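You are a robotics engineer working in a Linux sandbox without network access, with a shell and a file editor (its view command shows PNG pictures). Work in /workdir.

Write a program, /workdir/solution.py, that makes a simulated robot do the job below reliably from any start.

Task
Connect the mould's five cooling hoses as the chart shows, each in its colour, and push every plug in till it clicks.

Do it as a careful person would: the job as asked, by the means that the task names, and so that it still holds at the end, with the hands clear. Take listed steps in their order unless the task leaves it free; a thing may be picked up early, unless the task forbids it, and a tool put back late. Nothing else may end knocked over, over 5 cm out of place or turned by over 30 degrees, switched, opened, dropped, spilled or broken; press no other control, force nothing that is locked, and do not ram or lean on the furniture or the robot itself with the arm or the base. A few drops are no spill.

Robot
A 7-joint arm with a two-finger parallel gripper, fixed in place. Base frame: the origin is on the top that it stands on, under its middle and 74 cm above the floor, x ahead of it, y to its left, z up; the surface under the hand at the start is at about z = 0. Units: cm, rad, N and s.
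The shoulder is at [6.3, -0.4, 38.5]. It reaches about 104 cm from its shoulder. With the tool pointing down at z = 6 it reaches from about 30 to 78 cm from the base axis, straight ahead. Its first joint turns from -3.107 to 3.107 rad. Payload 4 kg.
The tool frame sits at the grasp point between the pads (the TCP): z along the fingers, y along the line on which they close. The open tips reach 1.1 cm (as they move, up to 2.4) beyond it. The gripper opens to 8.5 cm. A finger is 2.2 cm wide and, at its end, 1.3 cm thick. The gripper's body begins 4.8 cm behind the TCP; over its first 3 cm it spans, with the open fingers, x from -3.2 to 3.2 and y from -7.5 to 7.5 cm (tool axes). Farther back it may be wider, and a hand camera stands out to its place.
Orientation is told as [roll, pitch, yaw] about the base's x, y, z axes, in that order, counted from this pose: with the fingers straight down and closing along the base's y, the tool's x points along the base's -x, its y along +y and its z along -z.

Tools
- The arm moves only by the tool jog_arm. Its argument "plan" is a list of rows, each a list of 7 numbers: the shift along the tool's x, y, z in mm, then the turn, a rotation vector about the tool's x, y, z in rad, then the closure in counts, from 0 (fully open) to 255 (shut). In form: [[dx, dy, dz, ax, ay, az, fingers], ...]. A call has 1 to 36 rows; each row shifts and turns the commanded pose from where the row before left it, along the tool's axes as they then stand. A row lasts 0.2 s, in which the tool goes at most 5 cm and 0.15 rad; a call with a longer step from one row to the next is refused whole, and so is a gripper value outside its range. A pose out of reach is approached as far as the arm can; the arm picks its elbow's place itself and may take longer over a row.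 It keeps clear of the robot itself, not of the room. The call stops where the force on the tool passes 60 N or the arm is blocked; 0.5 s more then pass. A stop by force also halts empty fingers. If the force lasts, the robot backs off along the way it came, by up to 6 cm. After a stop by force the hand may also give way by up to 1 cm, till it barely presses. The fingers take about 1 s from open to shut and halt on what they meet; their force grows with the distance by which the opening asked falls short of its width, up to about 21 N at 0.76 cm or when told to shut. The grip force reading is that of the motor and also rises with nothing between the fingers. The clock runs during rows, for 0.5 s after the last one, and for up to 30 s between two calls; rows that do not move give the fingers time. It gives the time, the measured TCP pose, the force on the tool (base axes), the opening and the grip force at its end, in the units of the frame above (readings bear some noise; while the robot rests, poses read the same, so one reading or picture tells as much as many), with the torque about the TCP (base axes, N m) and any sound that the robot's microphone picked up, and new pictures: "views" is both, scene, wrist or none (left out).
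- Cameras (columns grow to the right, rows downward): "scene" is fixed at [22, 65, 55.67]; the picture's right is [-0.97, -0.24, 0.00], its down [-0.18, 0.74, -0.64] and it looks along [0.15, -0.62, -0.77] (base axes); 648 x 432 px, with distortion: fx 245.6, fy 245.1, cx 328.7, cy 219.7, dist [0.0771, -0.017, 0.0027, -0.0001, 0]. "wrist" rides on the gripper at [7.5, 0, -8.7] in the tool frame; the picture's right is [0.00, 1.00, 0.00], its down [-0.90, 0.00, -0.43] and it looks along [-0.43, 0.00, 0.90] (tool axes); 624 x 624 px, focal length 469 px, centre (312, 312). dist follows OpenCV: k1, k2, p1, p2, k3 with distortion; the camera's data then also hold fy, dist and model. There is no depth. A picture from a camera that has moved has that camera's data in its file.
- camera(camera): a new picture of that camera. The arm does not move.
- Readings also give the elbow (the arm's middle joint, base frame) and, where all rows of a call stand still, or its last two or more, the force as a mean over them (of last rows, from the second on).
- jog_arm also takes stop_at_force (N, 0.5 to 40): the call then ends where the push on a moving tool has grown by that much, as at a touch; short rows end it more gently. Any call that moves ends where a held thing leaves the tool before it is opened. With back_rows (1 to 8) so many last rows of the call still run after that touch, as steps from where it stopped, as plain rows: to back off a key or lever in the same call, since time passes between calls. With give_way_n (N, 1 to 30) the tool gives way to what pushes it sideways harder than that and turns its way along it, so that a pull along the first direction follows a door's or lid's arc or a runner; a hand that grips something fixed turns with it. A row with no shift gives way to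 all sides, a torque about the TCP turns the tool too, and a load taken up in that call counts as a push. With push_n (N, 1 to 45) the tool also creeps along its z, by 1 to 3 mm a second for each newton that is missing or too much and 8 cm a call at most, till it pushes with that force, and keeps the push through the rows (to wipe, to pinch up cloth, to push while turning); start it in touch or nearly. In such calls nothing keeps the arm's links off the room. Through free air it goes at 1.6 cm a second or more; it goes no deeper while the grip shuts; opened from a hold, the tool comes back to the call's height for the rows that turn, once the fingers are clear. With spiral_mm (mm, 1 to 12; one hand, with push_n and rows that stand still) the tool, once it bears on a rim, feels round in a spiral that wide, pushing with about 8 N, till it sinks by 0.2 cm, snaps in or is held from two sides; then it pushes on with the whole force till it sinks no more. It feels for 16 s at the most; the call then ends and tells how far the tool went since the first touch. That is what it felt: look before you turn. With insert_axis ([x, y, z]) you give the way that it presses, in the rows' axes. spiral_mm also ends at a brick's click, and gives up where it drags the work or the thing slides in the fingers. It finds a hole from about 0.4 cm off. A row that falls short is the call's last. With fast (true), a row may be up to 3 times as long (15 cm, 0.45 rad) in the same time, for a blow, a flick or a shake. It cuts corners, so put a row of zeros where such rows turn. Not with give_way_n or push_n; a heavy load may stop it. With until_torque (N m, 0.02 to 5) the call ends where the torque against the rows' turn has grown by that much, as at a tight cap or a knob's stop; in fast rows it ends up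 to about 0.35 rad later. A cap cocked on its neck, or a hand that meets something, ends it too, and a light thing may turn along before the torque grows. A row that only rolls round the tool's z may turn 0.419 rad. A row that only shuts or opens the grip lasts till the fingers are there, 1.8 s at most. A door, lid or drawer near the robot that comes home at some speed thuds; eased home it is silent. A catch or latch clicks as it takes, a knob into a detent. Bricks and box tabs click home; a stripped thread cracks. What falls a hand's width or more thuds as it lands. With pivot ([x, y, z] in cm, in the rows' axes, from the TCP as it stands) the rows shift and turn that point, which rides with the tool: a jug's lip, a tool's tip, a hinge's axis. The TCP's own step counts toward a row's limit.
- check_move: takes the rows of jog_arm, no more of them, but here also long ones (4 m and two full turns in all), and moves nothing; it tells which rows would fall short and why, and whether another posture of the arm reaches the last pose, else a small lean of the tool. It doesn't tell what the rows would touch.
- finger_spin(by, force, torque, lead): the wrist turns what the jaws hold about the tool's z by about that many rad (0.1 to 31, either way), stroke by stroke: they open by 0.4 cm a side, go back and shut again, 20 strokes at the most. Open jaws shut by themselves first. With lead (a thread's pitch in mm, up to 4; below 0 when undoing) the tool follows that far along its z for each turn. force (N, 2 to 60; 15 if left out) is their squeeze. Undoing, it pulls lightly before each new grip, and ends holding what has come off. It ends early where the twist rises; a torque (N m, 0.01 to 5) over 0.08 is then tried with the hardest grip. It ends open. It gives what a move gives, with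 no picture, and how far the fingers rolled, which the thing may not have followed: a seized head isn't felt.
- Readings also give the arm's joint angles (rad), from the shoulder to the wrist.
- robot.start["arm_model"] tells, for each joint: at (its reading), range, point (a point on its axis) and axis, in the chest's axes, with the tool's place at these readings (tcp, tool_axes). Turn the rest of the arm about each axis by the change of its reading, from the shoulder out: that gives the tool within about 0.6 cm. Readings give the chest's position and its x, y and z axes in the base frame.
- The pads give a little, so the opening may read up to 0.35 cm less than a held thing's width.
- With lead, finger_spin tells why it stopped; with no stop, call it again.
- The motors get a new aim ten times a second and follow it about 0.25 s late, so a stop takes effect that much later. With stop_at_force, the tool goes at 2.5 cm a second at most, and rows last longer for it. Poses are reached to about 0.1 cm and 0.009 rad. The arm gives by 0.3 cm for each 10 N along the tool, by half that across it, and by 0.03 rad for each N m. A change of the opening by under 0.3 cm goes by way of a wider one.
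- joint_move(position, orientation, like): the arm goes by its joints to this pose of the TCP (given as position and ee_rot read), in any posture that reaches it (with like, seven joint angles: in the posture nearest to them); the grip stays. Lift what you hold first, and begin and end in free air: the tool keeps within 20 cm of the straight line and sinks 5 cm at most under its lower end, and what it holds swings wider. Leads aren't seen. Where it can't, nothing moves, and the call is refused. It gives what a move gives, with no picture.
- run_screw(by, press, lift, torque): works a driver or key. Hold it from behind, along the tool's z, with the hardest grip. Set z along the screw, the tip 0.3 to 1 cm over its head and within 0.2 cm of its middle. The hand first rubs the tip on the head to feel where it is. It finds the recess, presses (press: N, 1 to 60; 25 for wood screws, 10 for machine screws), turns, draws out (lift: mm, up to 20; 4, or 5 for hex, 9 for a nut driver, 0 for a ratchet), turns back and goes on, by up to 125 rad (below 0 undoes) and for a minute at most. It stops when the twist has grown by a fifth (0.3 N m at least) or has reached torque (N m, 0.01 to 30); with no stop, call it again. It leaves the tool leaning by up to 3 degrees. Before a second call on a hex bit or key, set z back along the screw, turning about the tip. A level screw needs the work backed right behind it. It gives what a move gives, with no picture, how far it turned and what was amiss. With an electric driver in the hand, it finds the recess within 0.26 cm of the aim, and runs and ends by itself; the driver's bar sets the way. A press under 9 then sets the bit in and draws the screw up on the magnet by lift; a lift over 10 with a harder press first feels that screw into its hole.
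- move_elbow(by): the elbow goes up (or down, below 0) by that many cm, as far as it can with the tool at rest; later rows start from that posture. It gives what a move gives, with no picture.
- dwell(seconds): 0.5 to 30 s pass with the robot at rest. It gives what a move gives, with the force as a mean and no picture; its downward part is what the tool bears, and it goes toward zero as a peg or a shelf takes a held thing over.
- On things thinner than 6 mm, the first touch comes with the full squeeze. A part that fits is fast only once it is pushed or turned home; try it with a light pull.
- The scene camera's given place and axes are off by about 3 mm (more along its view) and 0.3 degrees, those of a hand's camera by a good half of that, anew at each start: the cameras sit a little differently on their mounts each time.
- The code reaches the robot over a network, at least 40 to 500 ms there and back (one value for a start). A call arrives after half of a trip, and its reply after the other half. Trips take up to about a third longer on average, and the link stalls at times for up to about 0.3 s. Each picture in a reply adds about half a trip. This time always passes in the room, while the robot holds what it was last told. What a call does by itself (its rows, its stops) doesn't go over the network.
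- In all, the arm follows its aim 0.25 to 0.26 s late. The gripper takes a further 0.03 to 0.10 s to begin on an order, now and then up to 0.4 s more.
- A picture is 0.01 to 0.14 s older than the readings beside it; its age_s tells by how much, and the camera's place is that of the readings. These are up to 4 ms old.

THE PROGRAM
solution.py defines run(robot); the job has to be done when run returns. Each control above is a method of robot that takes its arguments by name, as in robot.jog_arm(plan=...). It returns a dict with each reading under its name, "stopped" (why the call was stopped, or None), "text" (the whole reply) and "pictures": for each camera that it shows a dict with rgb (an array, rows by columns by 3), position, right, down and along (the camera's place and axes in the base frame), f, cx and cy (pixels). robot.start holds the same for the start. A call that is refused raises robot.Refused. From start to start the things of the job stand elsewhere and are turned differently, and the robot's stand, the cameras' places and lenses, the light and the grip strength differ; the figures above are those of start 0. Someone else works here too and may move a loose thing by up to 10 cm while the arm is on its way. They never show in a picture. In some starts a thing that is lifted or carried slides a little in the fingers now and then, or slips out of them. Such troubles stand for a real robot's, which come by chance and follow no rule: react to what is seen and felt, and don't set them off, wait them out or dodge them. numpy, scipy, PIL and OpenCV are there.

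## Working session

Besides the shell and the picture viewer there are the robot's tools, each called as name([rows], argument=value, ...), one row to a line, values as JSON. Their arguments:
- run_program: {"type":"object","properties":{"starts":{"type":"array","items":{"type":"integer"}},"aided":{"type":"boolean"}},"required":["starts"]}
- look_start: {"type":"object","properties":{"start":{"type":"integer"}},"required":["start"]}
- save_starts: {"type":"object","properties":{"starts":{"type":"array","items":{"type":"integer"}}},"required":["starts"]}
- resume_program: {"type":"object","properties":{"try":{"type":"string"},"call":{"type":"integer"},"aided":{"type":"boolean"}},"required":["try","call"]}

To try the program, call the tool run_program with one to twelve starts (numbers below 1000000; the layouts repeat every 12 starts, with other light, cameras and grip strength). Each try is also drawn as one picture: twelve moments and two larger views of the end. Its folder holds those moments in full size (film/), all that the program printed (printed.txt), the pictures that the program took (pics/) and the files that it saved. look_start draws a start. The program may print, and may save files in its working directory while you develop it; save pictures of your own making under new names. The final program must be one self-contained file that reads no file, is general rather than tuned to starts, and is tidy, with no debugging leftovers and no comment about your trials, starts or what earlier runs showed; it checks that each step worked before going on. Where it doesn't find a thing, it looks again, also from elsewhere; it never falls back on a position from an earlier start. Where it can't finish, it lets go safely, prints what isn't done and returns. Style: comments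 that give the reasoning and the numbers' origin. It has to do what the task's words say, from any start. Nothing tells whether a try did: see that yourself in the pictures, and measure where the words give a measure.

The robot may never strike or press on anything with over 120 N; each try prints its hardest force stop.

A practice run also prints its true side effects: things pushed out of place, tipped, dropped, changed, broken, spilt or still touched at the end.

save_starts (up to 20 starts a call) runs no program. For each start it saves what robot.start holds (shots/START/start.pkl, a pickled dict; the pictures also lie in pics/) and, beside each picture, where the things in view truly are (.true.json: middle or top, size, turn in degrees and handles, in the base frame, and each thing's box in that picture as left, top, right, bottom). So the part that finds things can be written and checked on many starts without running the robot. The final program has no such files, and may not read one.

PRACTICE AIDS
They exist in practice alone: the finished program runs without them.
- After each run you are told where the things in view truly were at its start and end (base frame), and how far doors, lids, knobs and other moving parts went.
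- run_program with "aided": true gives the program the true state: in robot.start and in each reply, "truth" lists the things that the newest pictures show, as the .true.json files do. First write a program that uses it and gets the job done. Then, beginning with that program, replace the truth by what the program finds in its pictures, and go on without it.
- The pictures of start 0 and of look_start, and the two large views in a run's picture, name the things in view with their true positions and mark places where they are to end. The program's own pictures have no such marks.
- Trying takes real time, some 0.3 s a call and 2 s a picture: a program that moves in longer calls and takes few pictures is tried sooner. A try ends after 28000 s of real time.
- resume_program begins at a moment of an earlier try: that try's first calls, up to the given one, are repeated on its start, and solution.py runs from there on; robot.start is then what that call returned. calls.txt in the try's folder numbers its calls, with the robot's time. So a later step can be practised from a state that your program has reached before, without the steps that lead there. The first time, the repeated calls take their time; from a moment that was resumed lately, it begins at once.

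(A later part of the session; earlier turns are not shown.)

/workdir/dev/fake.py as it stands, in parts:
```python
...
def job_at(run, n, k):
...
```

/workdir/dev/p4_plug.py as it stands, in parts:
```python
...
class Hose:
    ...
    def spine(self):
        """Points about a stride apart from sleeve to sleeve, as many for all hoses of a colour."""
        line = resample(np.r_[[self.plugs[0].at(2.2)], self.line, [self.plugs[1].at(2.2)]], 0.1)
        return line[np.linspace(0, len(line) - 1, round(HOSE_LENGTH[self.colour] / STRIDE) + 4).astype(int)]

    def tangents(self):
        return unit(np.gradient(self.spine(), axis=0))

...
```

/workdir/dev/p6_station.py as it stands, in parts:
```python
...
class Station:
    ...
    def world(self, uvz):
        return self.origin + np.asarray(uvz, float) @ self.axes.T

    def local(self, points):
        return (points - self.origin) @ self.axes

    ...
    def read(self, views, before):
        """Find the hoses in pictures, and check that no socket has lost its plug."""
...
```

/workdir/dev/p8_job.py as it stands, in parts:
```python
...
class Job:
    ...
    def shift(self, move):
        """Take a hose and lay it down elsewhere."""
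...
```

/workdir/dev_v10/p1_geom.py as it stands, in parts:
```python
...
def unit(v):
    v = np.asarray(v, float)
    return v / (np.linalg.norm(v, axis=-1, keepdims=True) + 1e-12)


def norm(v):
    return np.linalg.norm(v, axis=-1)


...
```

View /workdir/v/a.png

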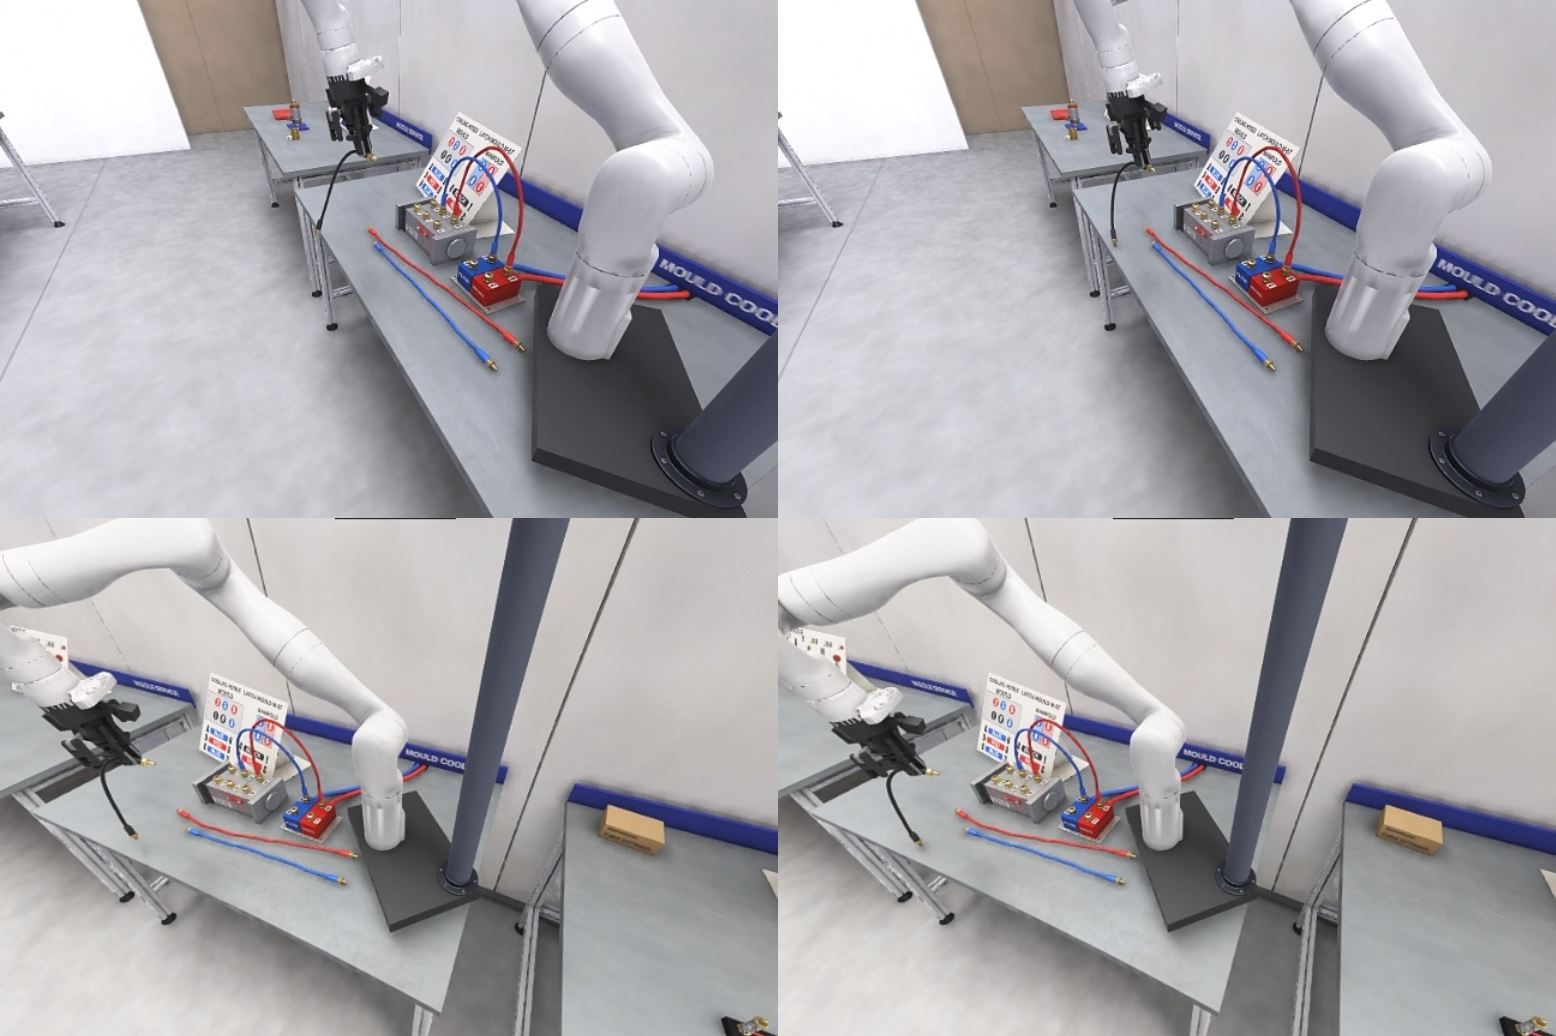

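```bash
cd /workdir; export OMP_NUM_THREADS=1; grep -n "def carrying" -A10 dev/p1_geom.py; grep -n "def across" -A5 dev/p1_geom.py; cat > /tmp/w.py <<'EOF'
exec(open('/workdir/dev/fake.py').read())
import sys
log = lambda *a: None
for run in map(int, sys.argv[1:]):
  for d in sorted(glob.glob('/workdir/runs/%03d_start*' % run), key=lambda d: int(d.split('start')[1]) % 12):
    n = int(d.split('start')[1]); k = 0; sh = []
    for l in open(d + '/log.txt'):
        if l.startswith('survey '): k = int(l.split()[1]); sh = []
        if l.startswith('  shift'): sh.append(l)
        if l.startswith('SHIFT') and n % 12 != 9:
            last = [x for x in sh if x.split()[1] == l.split()[1]][-1]
            if 'haul' not in last: continue
            st0 = job_at(run, n, k); st = st0.station; s2 = job_at(run, n, k + 1).station
            was = st.world(np.array(last.split('[')[1].split(']')[0].split(), float))
            X = min([h for h in st.hoses if h.colour == l.split()[1] and not h.seated], key=lambda h: norm(h.spine() - was).min())
            m = st0.chooser.shift(X); i = norm(X.spine() - m.hold.p).argmin(); t = X.tangents()[i] * (1 if 2 * i < len(X.spine()) else -1)
            tt = m.hold.R.T @ t; th = (m.drop.R @ unit(tt * [1, 0, 1])) @ st.axes; to = st.local(m.drop.p)
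            C = [h for h in s2.hoses if h.colour == X.colour and not h.seated]; out = ''
            if C:
                X2 = min(C, key=lambda h: norm(s2.local(h.spine()) - to).min()); S = s2.local(X2.spine()); far = S[norm(S - to).argmax()]; out = 'free end dv %+.1f' % (far[1] - to[1])
            print(n, X.colour, 'same %.1f' % norm(m.hold.p - was), 'i', i, 'askew %.2f' % math.asin(tt[1]), 'dir in pads', th, 'pads y', m.drop.R[:, 1] @ st.axes, out, flush=True)
EOF
python3 /tmp/w.py 47 49; python3 - <<'EOF'
import cv2, numpy as np
ims = [cv2.resize(cv2.imread('/workdir/runs/049_start150/scene%02d.jpg' % k), None, fx=1.2, fy=1.2) for k in (3, 4)]
s = [cv2.imread('/workdir/runs/049_start150/survey%02d.jpg' % k) for k in (4, 5)]
w = ims[0].shape[1] * 2
cv2.imwrite('/workdir/v/a.png', np.vstack([np.hstack(ims)] + [cv2.resize(x, (w, w // 4), interpolation=cv2.INTER_AREA) for x in s]))
EOF
```

```text
93:def carrying(a, b):
94-    """The rotations that take the directions a to b, and what is level beside them to level."""
95-    return np.stack([b, *square_to(b)], -1) @ np.stack([a, *square_to(a)], -2)
96-
97-
98-def spin(vector):
99-    return Rotation.from_rotvec(vector).as_matrix()
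100-
101-
102-def turn_between(R0, R1):
103-    """The rotation vector, in base axes, that takes R0 to R1."""
81:def across(v, axis):
82-    """The unit vector along the part of v that is square to the axis."""
83-    return unit(v - axis * dot(v, axis)[..., None])
84-
85-
86-def square_to(axis):
133 red same 0.0 i 6 askew 0.03 dir in pads [1.   0.   0.04] pads y [ 0.  1. -0.] free end dv +9.4
133 black same 0.0 i 5 askew 0.00 dir in pads [ 1. -0. -0.] pads y [ 0. -1.  0.] 
135 black same 0.0 i 1 askew 0.50 dir in pads [-0.88  0.48  0.01] pads y [-0.48 -0.88  0.01] free end dv +5.4
137 red same 0.0 i 2 askew -0.00 dir in pads [-1. -0. -0.] pads y [ 0. -1.  0.] free end dv -1.9
137 black same 0.0 i 2 askew -0.00 dir in pads [ 1.  0. -0.] pads y [ 0. -1.  0.] free end dv +0.0
138 red same 0.0 i 32 askew -0.00 dir in pads [-1. -0. -0.] pads y [-0.  1. -0.] free end dv +1.9
139 blue same 0.0 i 3 askew -0.02 dir in pads [1.   0.   0.03] pads y [ 0. -1.  0.] free end dv -0.4
140 black same 0.0 i 0 askew -0.50 dir in pads [ 0.88  0.48 -0.  ] pads y [-0.48  0.88 -0.  ] free end dv +6.3
143 blue same 0.0 i 26 askew -0.10 dir in pads [ 1.   -0.   -0.01] pads y [ 0.  1. -0.] free end dv +0.9
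145 red same 0.0 i 4 askew 0.00 dir in pads [ 1.  0. -0.] pads y [-0.  1. -0.] free end dv +5.2
133 red same 0.0 i 31 askew 0.02 dir in pads [1.   0.   0.03] pads y [ 0.  1. -0.] free end dv +10.2
147 black same 0.0 i 1 askew 0.50 dir in pads [-0.88  0.48 -0.01] pads y [-0.48 -0.88  0.01] free end dv +5.2
149 red same 0.0 i 4 askew -0.03 dir in pads [-1.    0.    0.04] pads y [ 0. -1.  0.] free end dv -1.0
149 black same 0.0 i 18 askew 0.00 dir in pads [ 1.  0. -0.] pads y [ 0. -1.  0.] free end dv -0.1
150 red same 0.0 i 32 askew 0.00 dir in pads [-1.  0. -0.] pads y [-0. -1.  0.] free end dv +1.6
151 blue same 0.0 i 27 askew -0.00 dir in pads [1. 0. 0.] pads y [-0.  1. -0.] free end dv +3.9
152 black same 0.0 i 0 askew -0.50 dir in pads [0.88 0.48 0.  ] pads y [-0.48  0.88  0.  ] 
155 blue same 0.0 i 26 askew -0.11 dir in pads [1.   0.   0.08] pads y [ 0.  1. -0.] free end dv +0.6
```

View /workdir/v/a.png

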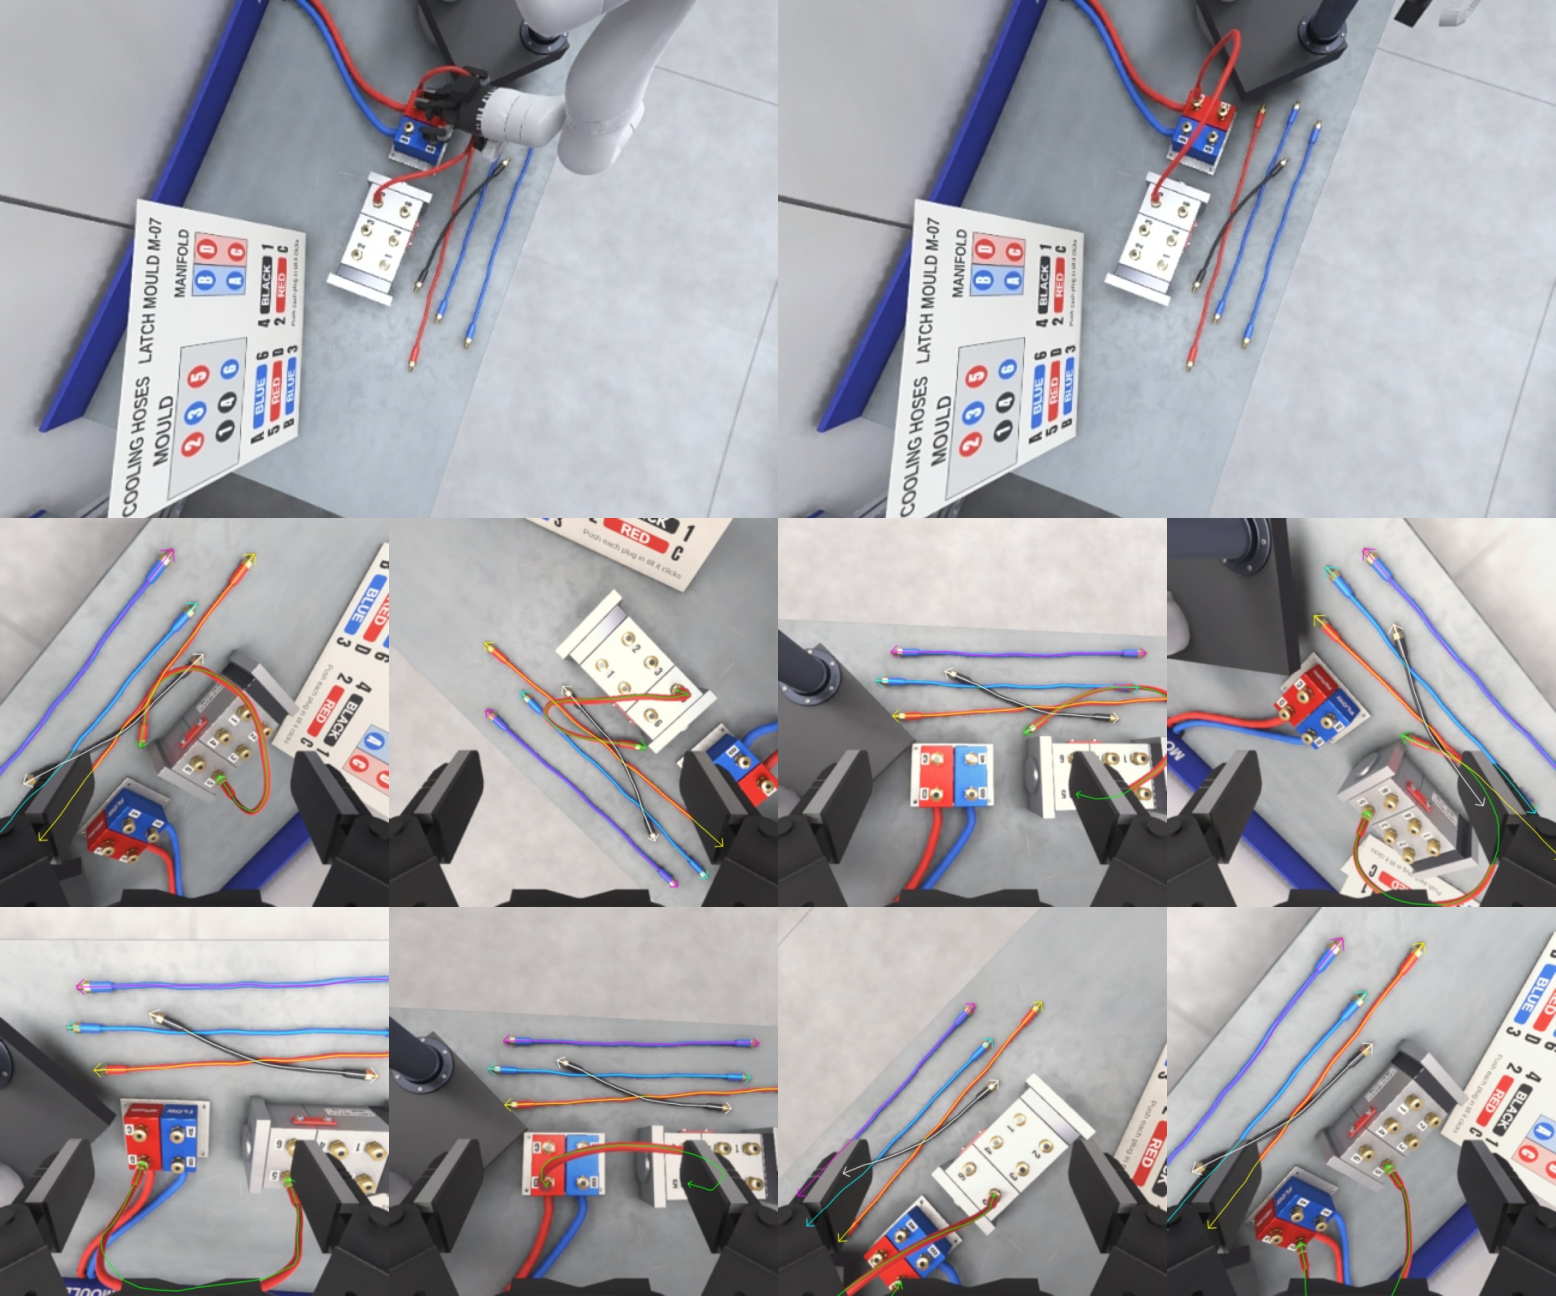

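```bash
cd /workdir; ls; ls dev; wc -l dev/p*.py solution.py
```

```text
__pycache__
dev
dev_v1
dev_v10
dev_v2
dev_v3
dev_v4
dev_v5
dev_v6
dev_v7
dev_v8
dev_v9
final_v1.py
final_v2.py
final_v3.py
pics
runs
shots
solution.py
start0
v
base0.py
chk.py
cl.sh
crop.py
dbg.py
e1.py
e2.py
e3.py
e4.py
e5.py
e6.py
e7.py
e8.py
e9.py
ed.py
exp.py
fake.py
falls.pkl
kin.py
lg.sh
mk.sh
mont.py
o.py
off.py
p1_geom.py
p2_arm.py
p3_view.py
p4_plug.py
p5_hold.py
p6_station.py
p7_plan.py
p8_job.py
rp.py
sm.sh
st.py
station.pkl
strip.py
sv.py
t1.py
t10.py
t11.py
t12.py
t13.py
t14.py
t15.py
t16.py
t17.py
t18.py
t19.py
t2.py
t20.py
t21.py
t22.py
t23.py
t24.py
t25.py
t26.py
t27.py
t28.py
t3.py
t4.py
t5.py
t6.py
t7.py
t8.py
t9.py
u.py
x1.py
   124 dev/p1_geom.py
   395 dev/p2_arm.py
   233 dev/p3_view.py
   418 dev/p4_plug.py
    75 dev/p5_hold.py
   211 dev/p6_station.py
   398 dev/p7_plan.py
   302 dev/p8_job.py
  2205 solution.py
  4361 total
```

```bash
cd /workdir; cat dev/p7_plan.py
```

```text
# ---------------------------------------------------------------- choosing the next move

DEPTH = PLUG_LENGTH - HEX_END  # of a seated nipple
# A plug to take and the socket for it. risk is the part of the price that moving the hose first could save.
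Connect = namedtuple("Connect", "price risk hose end name hold lean")
# A hose to take at one Pose, lift by rise and lay down at another; descent holds the poses
# by which the hand comes down.
Shift = namedtuple("Shift", "price hose hold rise descent drop tether")


def reachable(planner, p, R, price):
    """Postures for poses that the hand can come to along its fingers, their pose's index and price."""
    kin = planner.kin
    q, owner = kin.postures(p, R) if len(p) else (np.zeros((0, 7)), np.zeros(0, int))
    if not len(q):
        return q, owner, price[owner]
    steps, good = kin.slide(q, (p - 7 * R[:, :, 2])[owner], R[owner])
    good &= (kin.room_to_limits(q) > 0.12) & (planner.gaps(steps[:, -1])[0] > 0.8)
    return q[good], owner[good], (price[owner] + kin.strain(q))[good]


def distinct(q, price, count):
    """The indices of the cheapest postures that aren't much alike."""
    kept = []
    for i in np.argsort(price):
        if len(kept) < count and np.isfinite(price[i]) and all(norm(q[i] - q[k]) > 0.6 for k in kept):
            kept.append(i)
    return kept


def way_in(planner, hold):
    """For Arm.travel: the way to 7 cm short of a hold."""
    return lambda start: planner.route(start, hold.p[None] - 7 * hold.R[:, 2], hold.R[None], near=hold.q)


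class Carriage:
    """The ways in which a plug, held so, can be brought upright before its socket.

    legs holds for each way the postures to go through, prices their prices, and falls the
    direction in which the hose will then leave the socket."""

    def __init__(self, station, hose, end, name, held):
        far, mouth, kin = hose.plugs[1 - end], station.sockets[name], station.arm.kin
        # The short hose hangs clear of the bench from its first plug; the long ones drag their tails.
        hangs = not hose.seated and HOSE_LENGTH[hose.colour] < 30
        reach = HOSE_LENGTH[hose.colour] - 3 if hose.seated else np.inf
        self.planner = station.planner(PLUG_GRIP, hose, held, Tether(far.back, reach, 0.1 if hangs else 1.0))
        side = np.radians(np.arange(15, 166, 15))  # where the hand stands; the front is at 90 degrees
        R = stood_up(held, station.yaw + side + math.pi)
        tip, outward = held.at(PLUG_LENGTH), heading(station.yaw + side)
        if hangs:  # it falls to where its plug last leant: make that in front of the mould, off the hand
            falls = heading(station.yaw + np.radians(np.where(side < 1.5, 128, 52)))
        else:
            falls = unit((far.back - mouth) * [1, 1, 0]) + 0 * outward
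        # A hose that leaves on the hand's side comes to lie on the fingers; a whole arch rises above them.
        apart = np.arccos(np.clip(dot(outward, falls), -1, 1))
        price = 2.5 * np.maximum(0, 1.5 - apart) + 6 * np.maximum(0, 0.7 - apart)
        price *= 0.4 if hose.seated else 1.0
        price += 0.8 * np.abs(side - math.pi / 2) + self.tightness(mouth - R @ tip, R)
        clear = np.flatnonzero(np.isfinite(price))
        q, owner, price = reachable(self.planner, (mouth - R @ tip)[clear], R[clear], price[clear])
        owner, legs, good = clear[owner], [], True
        # The plug is measured again 7 cm before the socket, where its hose doesn't hide it.
        stops = [(mouth + 2 * UP + 7 * outward, R)]
        if hangs:
            stops.append((mouth + 8 * UP + 10 * outward, spin(0.55 * np.cross(UP, falls)) @ R))
        for at, R in stops if len(q) else ():
            steps, reached = kin.slide(q, (at - R @ tip)[owner], R[owner])
            q, good = steps[:, -1], good & reached & (self.planner.gaps(steps)[0].min(1) > 0.3)
            legs.insert(0, q)
        self.legs = np.stack(legs, 1)[good] if legs else np.zeros((0, 1, 7))
        self.prices, self.falls = (price[good], falls[owner[good]]) if legs else (price, falls[:0])

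    def tightness(self, p, R):
        """A price for what is near the hand as it pushes the plug in and leaves it."""
        balls, room = np.r_[finger_balls(READY), HAND_BALLS], self.planner.room
        stops = np.stack([p - DEPTH * UP, p + UP, p + UP - 3.5 * R[:, :, 2], p + UP - 7 * R[:, :, 2]], 1)
        centres = place(balls, stops, R[:, None])
        hard = (room.clearance(centres, balls[:, 3]) + 0.6 * (balls[:, 3] < 0.7)).min((1, 2))
        soft = room.hose_gap(centres, balls[:, 3]).min((1, 2))
        return np.where(hard > 0.3, 2 * np.maximum(0, 0.8 - hard) + 0.8 * np.maximum(0, 1 - soft), np.inf)

    def route(self, start):
        return self.planner.plan(start, self.legs[:, 0], self.prices)

    def start(self, q):
        """The lift from the posture in which the plug is taken and the Route from there, or None."""
        lift = self.planner.way_out(q, 9, UP)
        route = lift and self.route(lift[1])
        return route and (lift[0], route)


class Chooser:
    """Weighs what can be done next. Whatever it gives has a clear way from beginning to end."""

    def __init__(self, station):
        self.station, self.kin = station, station.arm.kin
        self.misses = []  # (what, where) of the holds tried since a plug was last seated
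        self.catches = Counter()  # by colour, how often a hose didn't come along

    def missed(self, what, point):
        """How often a hold near this point has been tried in vain."""
        return sum(norm(point - where) < 2 for kind, where in self.misses if kind == what)

    def choose(self):
        """The next Connect, or a Shift that prepares one. The more Shifts have been made for one
        plug, the poorer a hold is accepted."""
        station = self.station
        # A hose that has held back three times is trapped, and isn't forced.
        trapped = [colour for colour in COLOURS if self.catches[colour] >= 3]
        due = [(hose, names) for hose, names in station.due() if hose.colour not in trapped]
        if not due:
            raise Stuck(f"a {trapped[0]} hose is trapped" if trapped else "the next hose isn't to be seen")
        shifts = sum(kind == "shift" for kind, _ in self.misses)
        # A loose hose on the blocks would be caught under the arches.
        for hose in station.hoses if len(station.home) % 2 == 0 and shifts < 3 else ():
            if not hose.seated and hose.price < SURE + 0.1 and hose.colour not in trapped:
                move = station.astray(hose) and self.shift(hose)
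                if move:
                    return move
        best = self.connect(due)
        if best and shifts < 3 and self.hampered(best.hose):
            # What lies on it is taken off. If it falls back on it twice, the lower one is drawn out.
            upper = [hose for hose, _ in best.hose.under if shifts < 2 and hose.colour not in trapped]
            move = self.best_shift([best.hose, *upper])
            if move:
                return move
        if best is None or best.risk > 3.5 + 1.5 * shifts:
            move = self.best_shift(hose for hose, _ in due)
            if move and (best is None or move.price + 1 < best.risk):
                return move
        if best is None:
            raise Stuck("no plug can be reached")
        return best

    def hampered(self, hose):
        """Whether a hose had better be laid anew. The tail of a curled one may fall any way, and
        one that lies under another would lift that onto its arch."""
        if hose.seated:  # no more than 20 cm of a tail can be drawn out
            return min(hose.crossings(), default=0) > HOSE_LENGTH[hose.colour] - 16
        return hose.curled or bool(hose.under)

    # Seating a plug.

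    def connect(self, due):
        """The cheapest Connect, or None. Ways are worked out only as long as they can still win."""
        plans, best = [], None
        for hose, names in due:
            # The tail of a hose that is begun mustn't be mixed up with a plug of its twin.
            twins = [line[0] for line in self.station.undone()].count(hose.colour) > 1
            if hose.price < (SURE + 0.05 if hose.seated and twins else SURE + 0.2):
                plans += [plan for end in range(hose.seated, 2) if hose.plugs[end].score > 0
                          for plan in self.holds_for(hose, end, names)]
        planner = self.station.planner(READY)
        for least, plan, carriage in sorted(plans, key=lambda entry: entry[0])[:24]:
            if best and least > best.price - 0.5:
                break
            start = carriage.start(plan.hold.q)
            log('  prove', plan.hose.colour, plan.end, plan.name, 'least %.1f risk %.1f' % (least, plan.risk), start and 'total %.1f' % (plan.price + start[1].price))
            if start and (best is None or plan.price + start[1].price < best.price):
                if way_in(planner, plan.hold)(self.station.arm.q):
                    best = plan._replace(price=plan.price + start[1].price)
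        return best

    def holds_for(self, hose, end, names):
        """For good holds on a plug: the least whole price, the Connect without its way, the Carriage."""
        station, plug = self.station, hose.plugs[end]
        p, R, price, lean = plug_holds(station.room(hose, plug.at(2.7)), plug)
        # At the edge of the arm's reach, a socket may be served at one lean alone.
        tried = (np.arange(len(p)) < 24) | (rank_in_cell(np.degrees(lean)[:, None]) < 8)
        p, R, lean = p[tried], R[tried], lean[tried]
        q, owner, price = reachable(station.planner(READY), p, R, price[tried])
        price = price + 3.0 * self.missed("connect", plug.at(2.7)) + 6 * max(0.0, hose.price - 0.35)
        for name in names if len(q) else ():
            extra, least, carriages = self.aftermath(hose, end, name, names), np.full(len(q), np.inf), {}
            for value in np.unique(lean[owner]):
                some = np.flatnonzero(lean[owner] == value)
                held = plug.in_tool(p[owner[some[0]]], R[owner[some[0]]])  # alike for all holds of a lean
                carriage = carriages[value] = Carriage(station, hose, end, name, held)
                if len(carriage.legs):
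                    least[some] = (0.6 * norm(q[some, None] - carriage.legs[:, 0]) + carriage.prices).min(1)
            for i in distinct(q, price + least, 7):
                k = owner[i]
                hold = Pose(p[k], R[k], q[i])
                plan = Connect(price[i] + extra, price[i] + 0.3 * extra, hose, end, name, hold, lean[k])
                yield plan.price + least[i], plan, carriages[lean[k]]

    def prospect(self, room, plug):
        """The price of the best hold that the arm would have on a plug; 6 if it had none."""
        p, R, price, _ = plug_holds(room, plug, LEANS[[0, 3, 5]], ROLLS[:24:2])
        return min([6.0, *reachable(self.station.planner(READY), p[:5], R[:5], price[:5])[2]])

    def aftermath(self, hose, end, name, names):
        """A price for what seating a hose's first plug does to its tail and to other hoses."""
        if hose.seated:
            return 0.0
        station, far, mouth = self.station, hose.plugs[1 - end], self.station.sockets[name]
        # One that lies on others would have to be moved later if it weren't used now.
        price = 4.0 * self.hampered(hose) - 4.0 * bool(station.beneath(hose))
        if HOSE_LENGTH[hose.colour] < 30:
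            # Its sockets are neighbours: a plug in the nearer stands between the arm and the other.
            return price + 1.5 * any(norm(mouth) < norm(station.sockets[other]) for other in names)
        # A tail that has to be pushed may buckle and end anywhere; one that is drawn follows.
        way, along = (far.back - mouth) * [1, 1, 0], unit((far.back - hose.plugs[end].back) * [1, 1, 0])
        price += 0.25 * max(0.0, TAIL[hose.colour][0] - way @ along - 3)
        tail = drooping(seated(hose.colour, name, station.sockets), unit(way)).plugs[1]
        over_edge = max(0.0, station.local(tail.at(PLUG_LENGTH))[1] - station.edge - 1)
        return price + 0.6 * self.prospect(station.room(hose), tail) + 0.7 * over_edge

    # Moving a hose so that its plugs lie free.

    def layings(self, hose):
        """(price, turn, Hose) for the best places to lay a hose down, the cheapest first.

        A hose with a seated plug is swung round that plug, a loose one is laid along the bench."""
        station, room, spine = self.station, self.station.room(hose), hose.spine()
        flat = station.tidy(hose)
        if hose.seated:
            pivot = hose.plugs[0].back
            way = unit((spine[round(hose.shown * (len(spine) - 1))] - pivot) * [1, 1, 0])
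            shape = hose if flat else drooping(hose.plugs[0], way)
            now = wrap(bearing(way) - station.yaw - math.pi / 2)  # counted from the front
            turns = np.radians(np.arange(-78, 79, 6)) - now
            motions = [(turn, pivot) for turn in turns if abs(turn) > 0.08 or not flat]
        else:
            middle, length = len(spine) // 2, HOSE_LENGTH[hose.colour]
            pivot = spine[middle] * [1, 1, 0]
            way = unit(((spine[-1] - spine[0]) if flat else spine[middle + 1] - spine[middle - 1]) * [1, 1, 0])
            ends = [Plug(hose.colour, pivot + 0.8 * UP + sign * length / 2 * way, sign * way) for sign in (-1, 1)]
            shape = hose if flat else guessed(ends)
            square = wrap(2 * (station.yaw - bearing(way))) / 2
            turns = (0, 0.15, -0.15) if flat else (0, math.pi)
            # Lanes 3 cm apart, a hose and a finger, between the blocks' front and the bench's edge.
            motions = [(square + turn, station.world((u, v, 0))) for turn in turns
                       for u in (-18, -11, -4) for v in (11, 14, 17, 20, 23)]
        rated, lower = [], {other: cKDTree(other.body()[:, :2]) for other, _ in station.beneath(hose)}
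        for turn, at in motions:
            new = shape.moved(at - spin(UP * turn) @ pivot, spin(UP * turn))
            v = station.local(new.body()[:, :3])[:, 1]
            price = 0.03 * new.plugs[1].apart(shape.plugs[1]) + max(0.0, v.max() - station.edge + 1)
            if not hose.seated:  # an end may land 7 cm to a side, and nothing would keep it on the bench
                price += 0.5 * max(0.0, 9 - v.min()) + 0.06 * max(0.0, v.max() - station.edge + 8) ** 2
            # It is to come off those that it lies on, and as a rule lands within 4 cm of its lane.
            price += sum(2 * ramp(tree.query(new.spine()[:, :2])[0].min(), 5, 1) for tree in lower.values())
            for plug in new.plugs[hose.seated:] if price < 6 else ():
                # It won't land exactly there, so the places to either side count too.
                for side in (-1.5, 0, 1.5):
                    near = plug.moved(side * square_to(plug.axis)[0], np.eye(3))
                    offers = plug_holds(room, near, LEANS[[0, 3]], ROLLS[:24:3])[2]
                    price += min([6.0, *offers]) / 5 / (2 - hose.seated)
            rated.append((price, turn, new))
        best = []
        for price, turn, new in sorted(rated, key=lambda entry: entry[0]):
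            if len(best) >= 8 and price > best[0][0]:
                break
            price += 0.4 * np.mean([self.prospect(room, plug) for plug in new.plugs[hose.seated:]])
            best = sorted(best + [(price, turn, new)], key=lambda entry: entry[0])
        return best

    def pinches(self, hose, prices):
        """The best holds on a hose, given a price for each point of its spine: poses, prices, points."""
        spine, room = hose.spine(), self.station.room(hose)
        usable = np.arange(6 * hose.seated, round(hose.shown * (len(spine) - 1)) + (1 if hose.shown == 1 else -1))
        # A thin hose turns to fit the pads, so they may be set askew to keep the hand off a block.
        index, sign, askew = (grid.ravel() for grid in np.meshgrid(usable, (-1, 1), (0, -0.5, 0.5)))
        axes = sign[:, None] * (spin(askew[:, None] * UP) @ hose.tangents()[index, :, None])[..., 0]
        p, R, which, lean, depth = holds(room, spine[index], axes, LEANS[[0, 3, 5]], ROLLS[:24:3], 1.5)
        index = index[which]
        price = crowding(room, p, R) + prices[index] + np.abs(askew[which]) + 0.5 * lean
        price += 3 * self.missed("shift", p)
        # A traced hose may lie 1 cm lower than it seems; the pads should reach past it even so.
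        lower = np.clip(spine[index, 2] - HOSE_RADIUS, 0, 1) * -R[:, 2, 2] / np.cos(lean)
        price += 3 * np.maximum(0, 0.25 + lower - depth)
        order = [i for i in np.argsort(price) if price[i] < np.inf][:400]
        return p[order], R[order], price[order], index[order]

    def best_shift(self, hoses):
        """The cheapest Shift of any of these hoses, or None."""
        return min(filter(None, map(self.shift, dict.fromkeys(hoses))), key=lambda move: move.price, default=None)

    def upset(self, hose):
        """For each point of a hose's spine, a price for what a lift there does to those that lie on it."""
        station, spine = self.station, hose.spine()
        price = np.zeros(len(spine))
        for upper, point in hose.under:
            # The upper one is thrown by up to 10 cm: the more, the nearer the crossing is to the pinch.
            apart, front = norm(spine - point), station.local(upper.spine())[:, 1].max()
            price += 1.5 + 2 * ramp(apart, 27, 7) + 0.3 * max(0.0, front - station.edge + 6)
            # Of two that are wound round each other, the one lifted where it is lower takes the other along.
            for other, second in station.beneath(hose):
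                price += 6 * (other is upper) * (apart < norm(spine - second))
        return price

    def shift(self, hose):
        """The best Shift for a hose, or None. Near the ends of the arm's reach few pinches will do,
        so if the handiest give nothing, all are tried."""
        return self.shift_among(hose, 24) or self.shift_among(hose, 400)

    def shift_among(self, hose, count):
        """The best Shift by one of the count cheapest pinches on each half of a hose, or None.

        A loose hose that doesn't lie tidily is hauled: taken near one end, drawn up till it hangs
        free, and laid down lengthwise like a rope. Any other is carried much as it lies."""
        station, spine = self.station, hose.spine()
        room, planner = station.room(hose), station.planner(READY)
        hauled = not hose.seated and not station.tidy(hose)
        along = STRIDE * np.arange(len(spine))
        to_end = np.minimum(along, along[::-1])
        # The farther from the pinch, the more a plug lags behind.
        lag = along[::-1] if hose.seated else 0.6 * (to_end.max() - to_end)
        if hose.shown * (len(spine) - 1) < 6 * hose.seated + 2:
            return None
        # To come out from under another hose, it is taken well away from the crossing.
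        crossings, upset = hose.crossings(), self.upset(hose)
        price = (0.2 * np.abs(to_end - 7) if hauled else 0.15 * lag) + upset
        if crossings and hose.seated:
            price += 6 * (along > min(crossings) - 9)
        p, R, price, index = self.pinches(hose, price)
        moves = []
        for worth, turn, new in self.layings(hose)[:6 if hauled else 4] if len(p) else ():
            turns = carrying(hose.tangents()[index], new.tangents()[index]) if hauled else spin(UP * turn)
            p1, R1 = new.spine()[index] + (turns @ (p - spine[index])[..., None])[..., 0], turns @ R
            p1[:, 2] = np.maximum(p1[:, 2], 1.1 - place(finger_balls(READY), 0 * p1, R1)[..., 2].min(1))
            total = price + np.minimum(crowding(room, p1 + UP, R1), 9) + 1.5 * hauled * norm(turn_between(R, R1))
            best = np.argsort(total)
            best = best[rank_in_cell(2 * index[best, None] > len(spine)) < count]
            q, owner, total = reachable(planner, p[best], R[best], total[best])
            if not len(q):
                continue
            owner = best[owner]
            steps, good = self.kin.slide(q, p1[owner], R1[owner])
            good &= planner.gaps(steps[:, -1])[0] > 0
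            for k in distinct(q, np.where(good, total, np.inf), 12 if hauled else 5):
                i, drop = owner[k], Pose(p1[owner[k]], R1[owner[k]], steps[k, -1])
                tail = min(lag[index[i]], 22 if crossings else 15)
                rise, tether = self.leeway(hose, p[i], along[index[i]], tail)
                if hauled:
                    descent, extra = self.descent(hose, index[i], new, drop)
                else:
                    descent, extra = [(drop.p + min(rise, 10) * UP, drop.R)], 0.0
                hold = Pose(p[i], R[i], q[k])
                move = Shift(worth + 0.3 * total[k] + 0.7 * upset[index[i]] + extra, hose, hold, rise, descent, drop, tether)
                if move.price < min([np.inf] + [other.price for other in moves]):
                    if self.way_over(move, q[k]) and way_in(planner, move.hold)(station.arm.q):
                        log('  shift', hose.colour, 'price %.1f %.1f up %.1f = %.1f' % (worth, total[k], upset[index[i]], move.price), 'turn %.0f rise %.0f' % (math.degrees(norm(turn_between(R[i], R1[i]))), rise), station.local(p[i]), '->', station.local(p1[i]), *['haul', index[i], (descent[0][0] - drop.p) @ station.axes, 'extra %.1f tilt %.2f' % (extra, norm(turn_between(descent[0][1], drop.R)))] * hauled)
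                        moves.append(move)
                        break
            if moves and not hauled:
                break
        return moves[-1] if moves else None

    def leeway(self, hose, p, along, tail):
        """A Shift's rise and Tether, for a pinch at p that is so far along the hose and has a tail beyond it."""
        if not hose.seated:
            # 5 cm clear the other hoses. One that lies on it would be lifted and thrown aside, unless
            # the end beyond has slid out from under it first. The first 12 cm of a lift draw in
            # little, and 36 cm is about as high as the arm gets at the mould's far end.
            length = HOSE_LENGTH[hose.colour] + 2 * 2.2  # of the spine; a plug's tip is 3.2 cm beyond it
            beyond = [3.2 + (length - at if at > along else at) for at in hose.crossings()]
            return min(14 + max(beyond), 36.0) if beyond else 5.0, Tether(p, np.inf, 0.0)
        # A tail droops by 0.6 of its length. From behind the blocks, it has to pass over them.
        rise = max(5.0, 3 + 0.6 * tail, self.station.astray(hose) * (ARCH_TOP - p[2]))
        tether = Tether(hose.plugs[0].back, along - 4, 1.0)
        while rise > 4 and norm(p + rise * UP - tether.point) > tether.reach:
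            rise -= 1
        return rise, tether

    def descent(self, hose, i, new, drop):
        """A Shift's descent for a hose that is hauled by its spine's point i, and a price for it."""
        spine, forth = hose.spine(), new.tangents()[i] * (-1 if 2 * i > len(hose.spine()) else 1)
        to_tip = STRIDE * np.where(np.arange(len(spine)) < i, i, len(spine) - 1 - i) + 3  # on each point's side
        # Held level, the long side hangs 10 cm out, and its tip 5 cm short of its length down.
        # Tilted up, it arches farther out, which spares the arm's reach; so does going less high.
        tilt, lower = (grid.ravel() for grid in np.meshgrid([0.0, 0.35, 0.7], np.arange(0, 24, 4)))
        out, hang = 10 + 8 * tilt, to_tip.max() - 5 - 8 * tilt
        p = drop.p + np.maximum(0, to_tip.max() - out)[:, None] * forth
        R = spin(tilt[:, None] * np.cross(forth, UP)) @ drop.R
        # What lies on or behind the blocks must be drawn over them, or over the arch that it rests on.
        hurdle = np.maximum(spine[:, 2], 10 * (self.station.local(spine)[:, 1] < 3))
        taut = np.sqrt(np.maximum(0, (to_tip + 2) ** 2 - norm((spine - p[:, None])[..., :2]) ** 2))
        height = np.maximum(hang + 3, ((hurdle + taut - drop.p[2]) * (hurdle > 5)).max(1)) - lower
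        reached = self.kin.slide(drop.q, p + height[:, None] * UP, R)[1]
        price = np.where(reached, 0.1 * lower + 0.5 * tilt, np.inf)
        k = price.argmin()
        top, touch = p[k] + height[k] * UP, p[k] + min(height[k], hang[k]) * UP
        return [(top, R[k]), (touch, R[k]), (drop.p + 6 * UP, drop.R)], price[k]

    def way_over(self, move, q):
        """A Shift's Planner, its lift from the posture q and, for Arm.travel, its way on; or None."""
        planner, (p, R) = self.station.planner(HOSE_GRIP, move.hose, tether=move.tether), move.descent[0]

        def find(start):
            return planner.route(start, p[None], R[None], near=move.drop.q)

        lift = planner.way_out(q, move.rise, UP)
        return lift and find(lift[1]) and (planner, lift[0], find)
```

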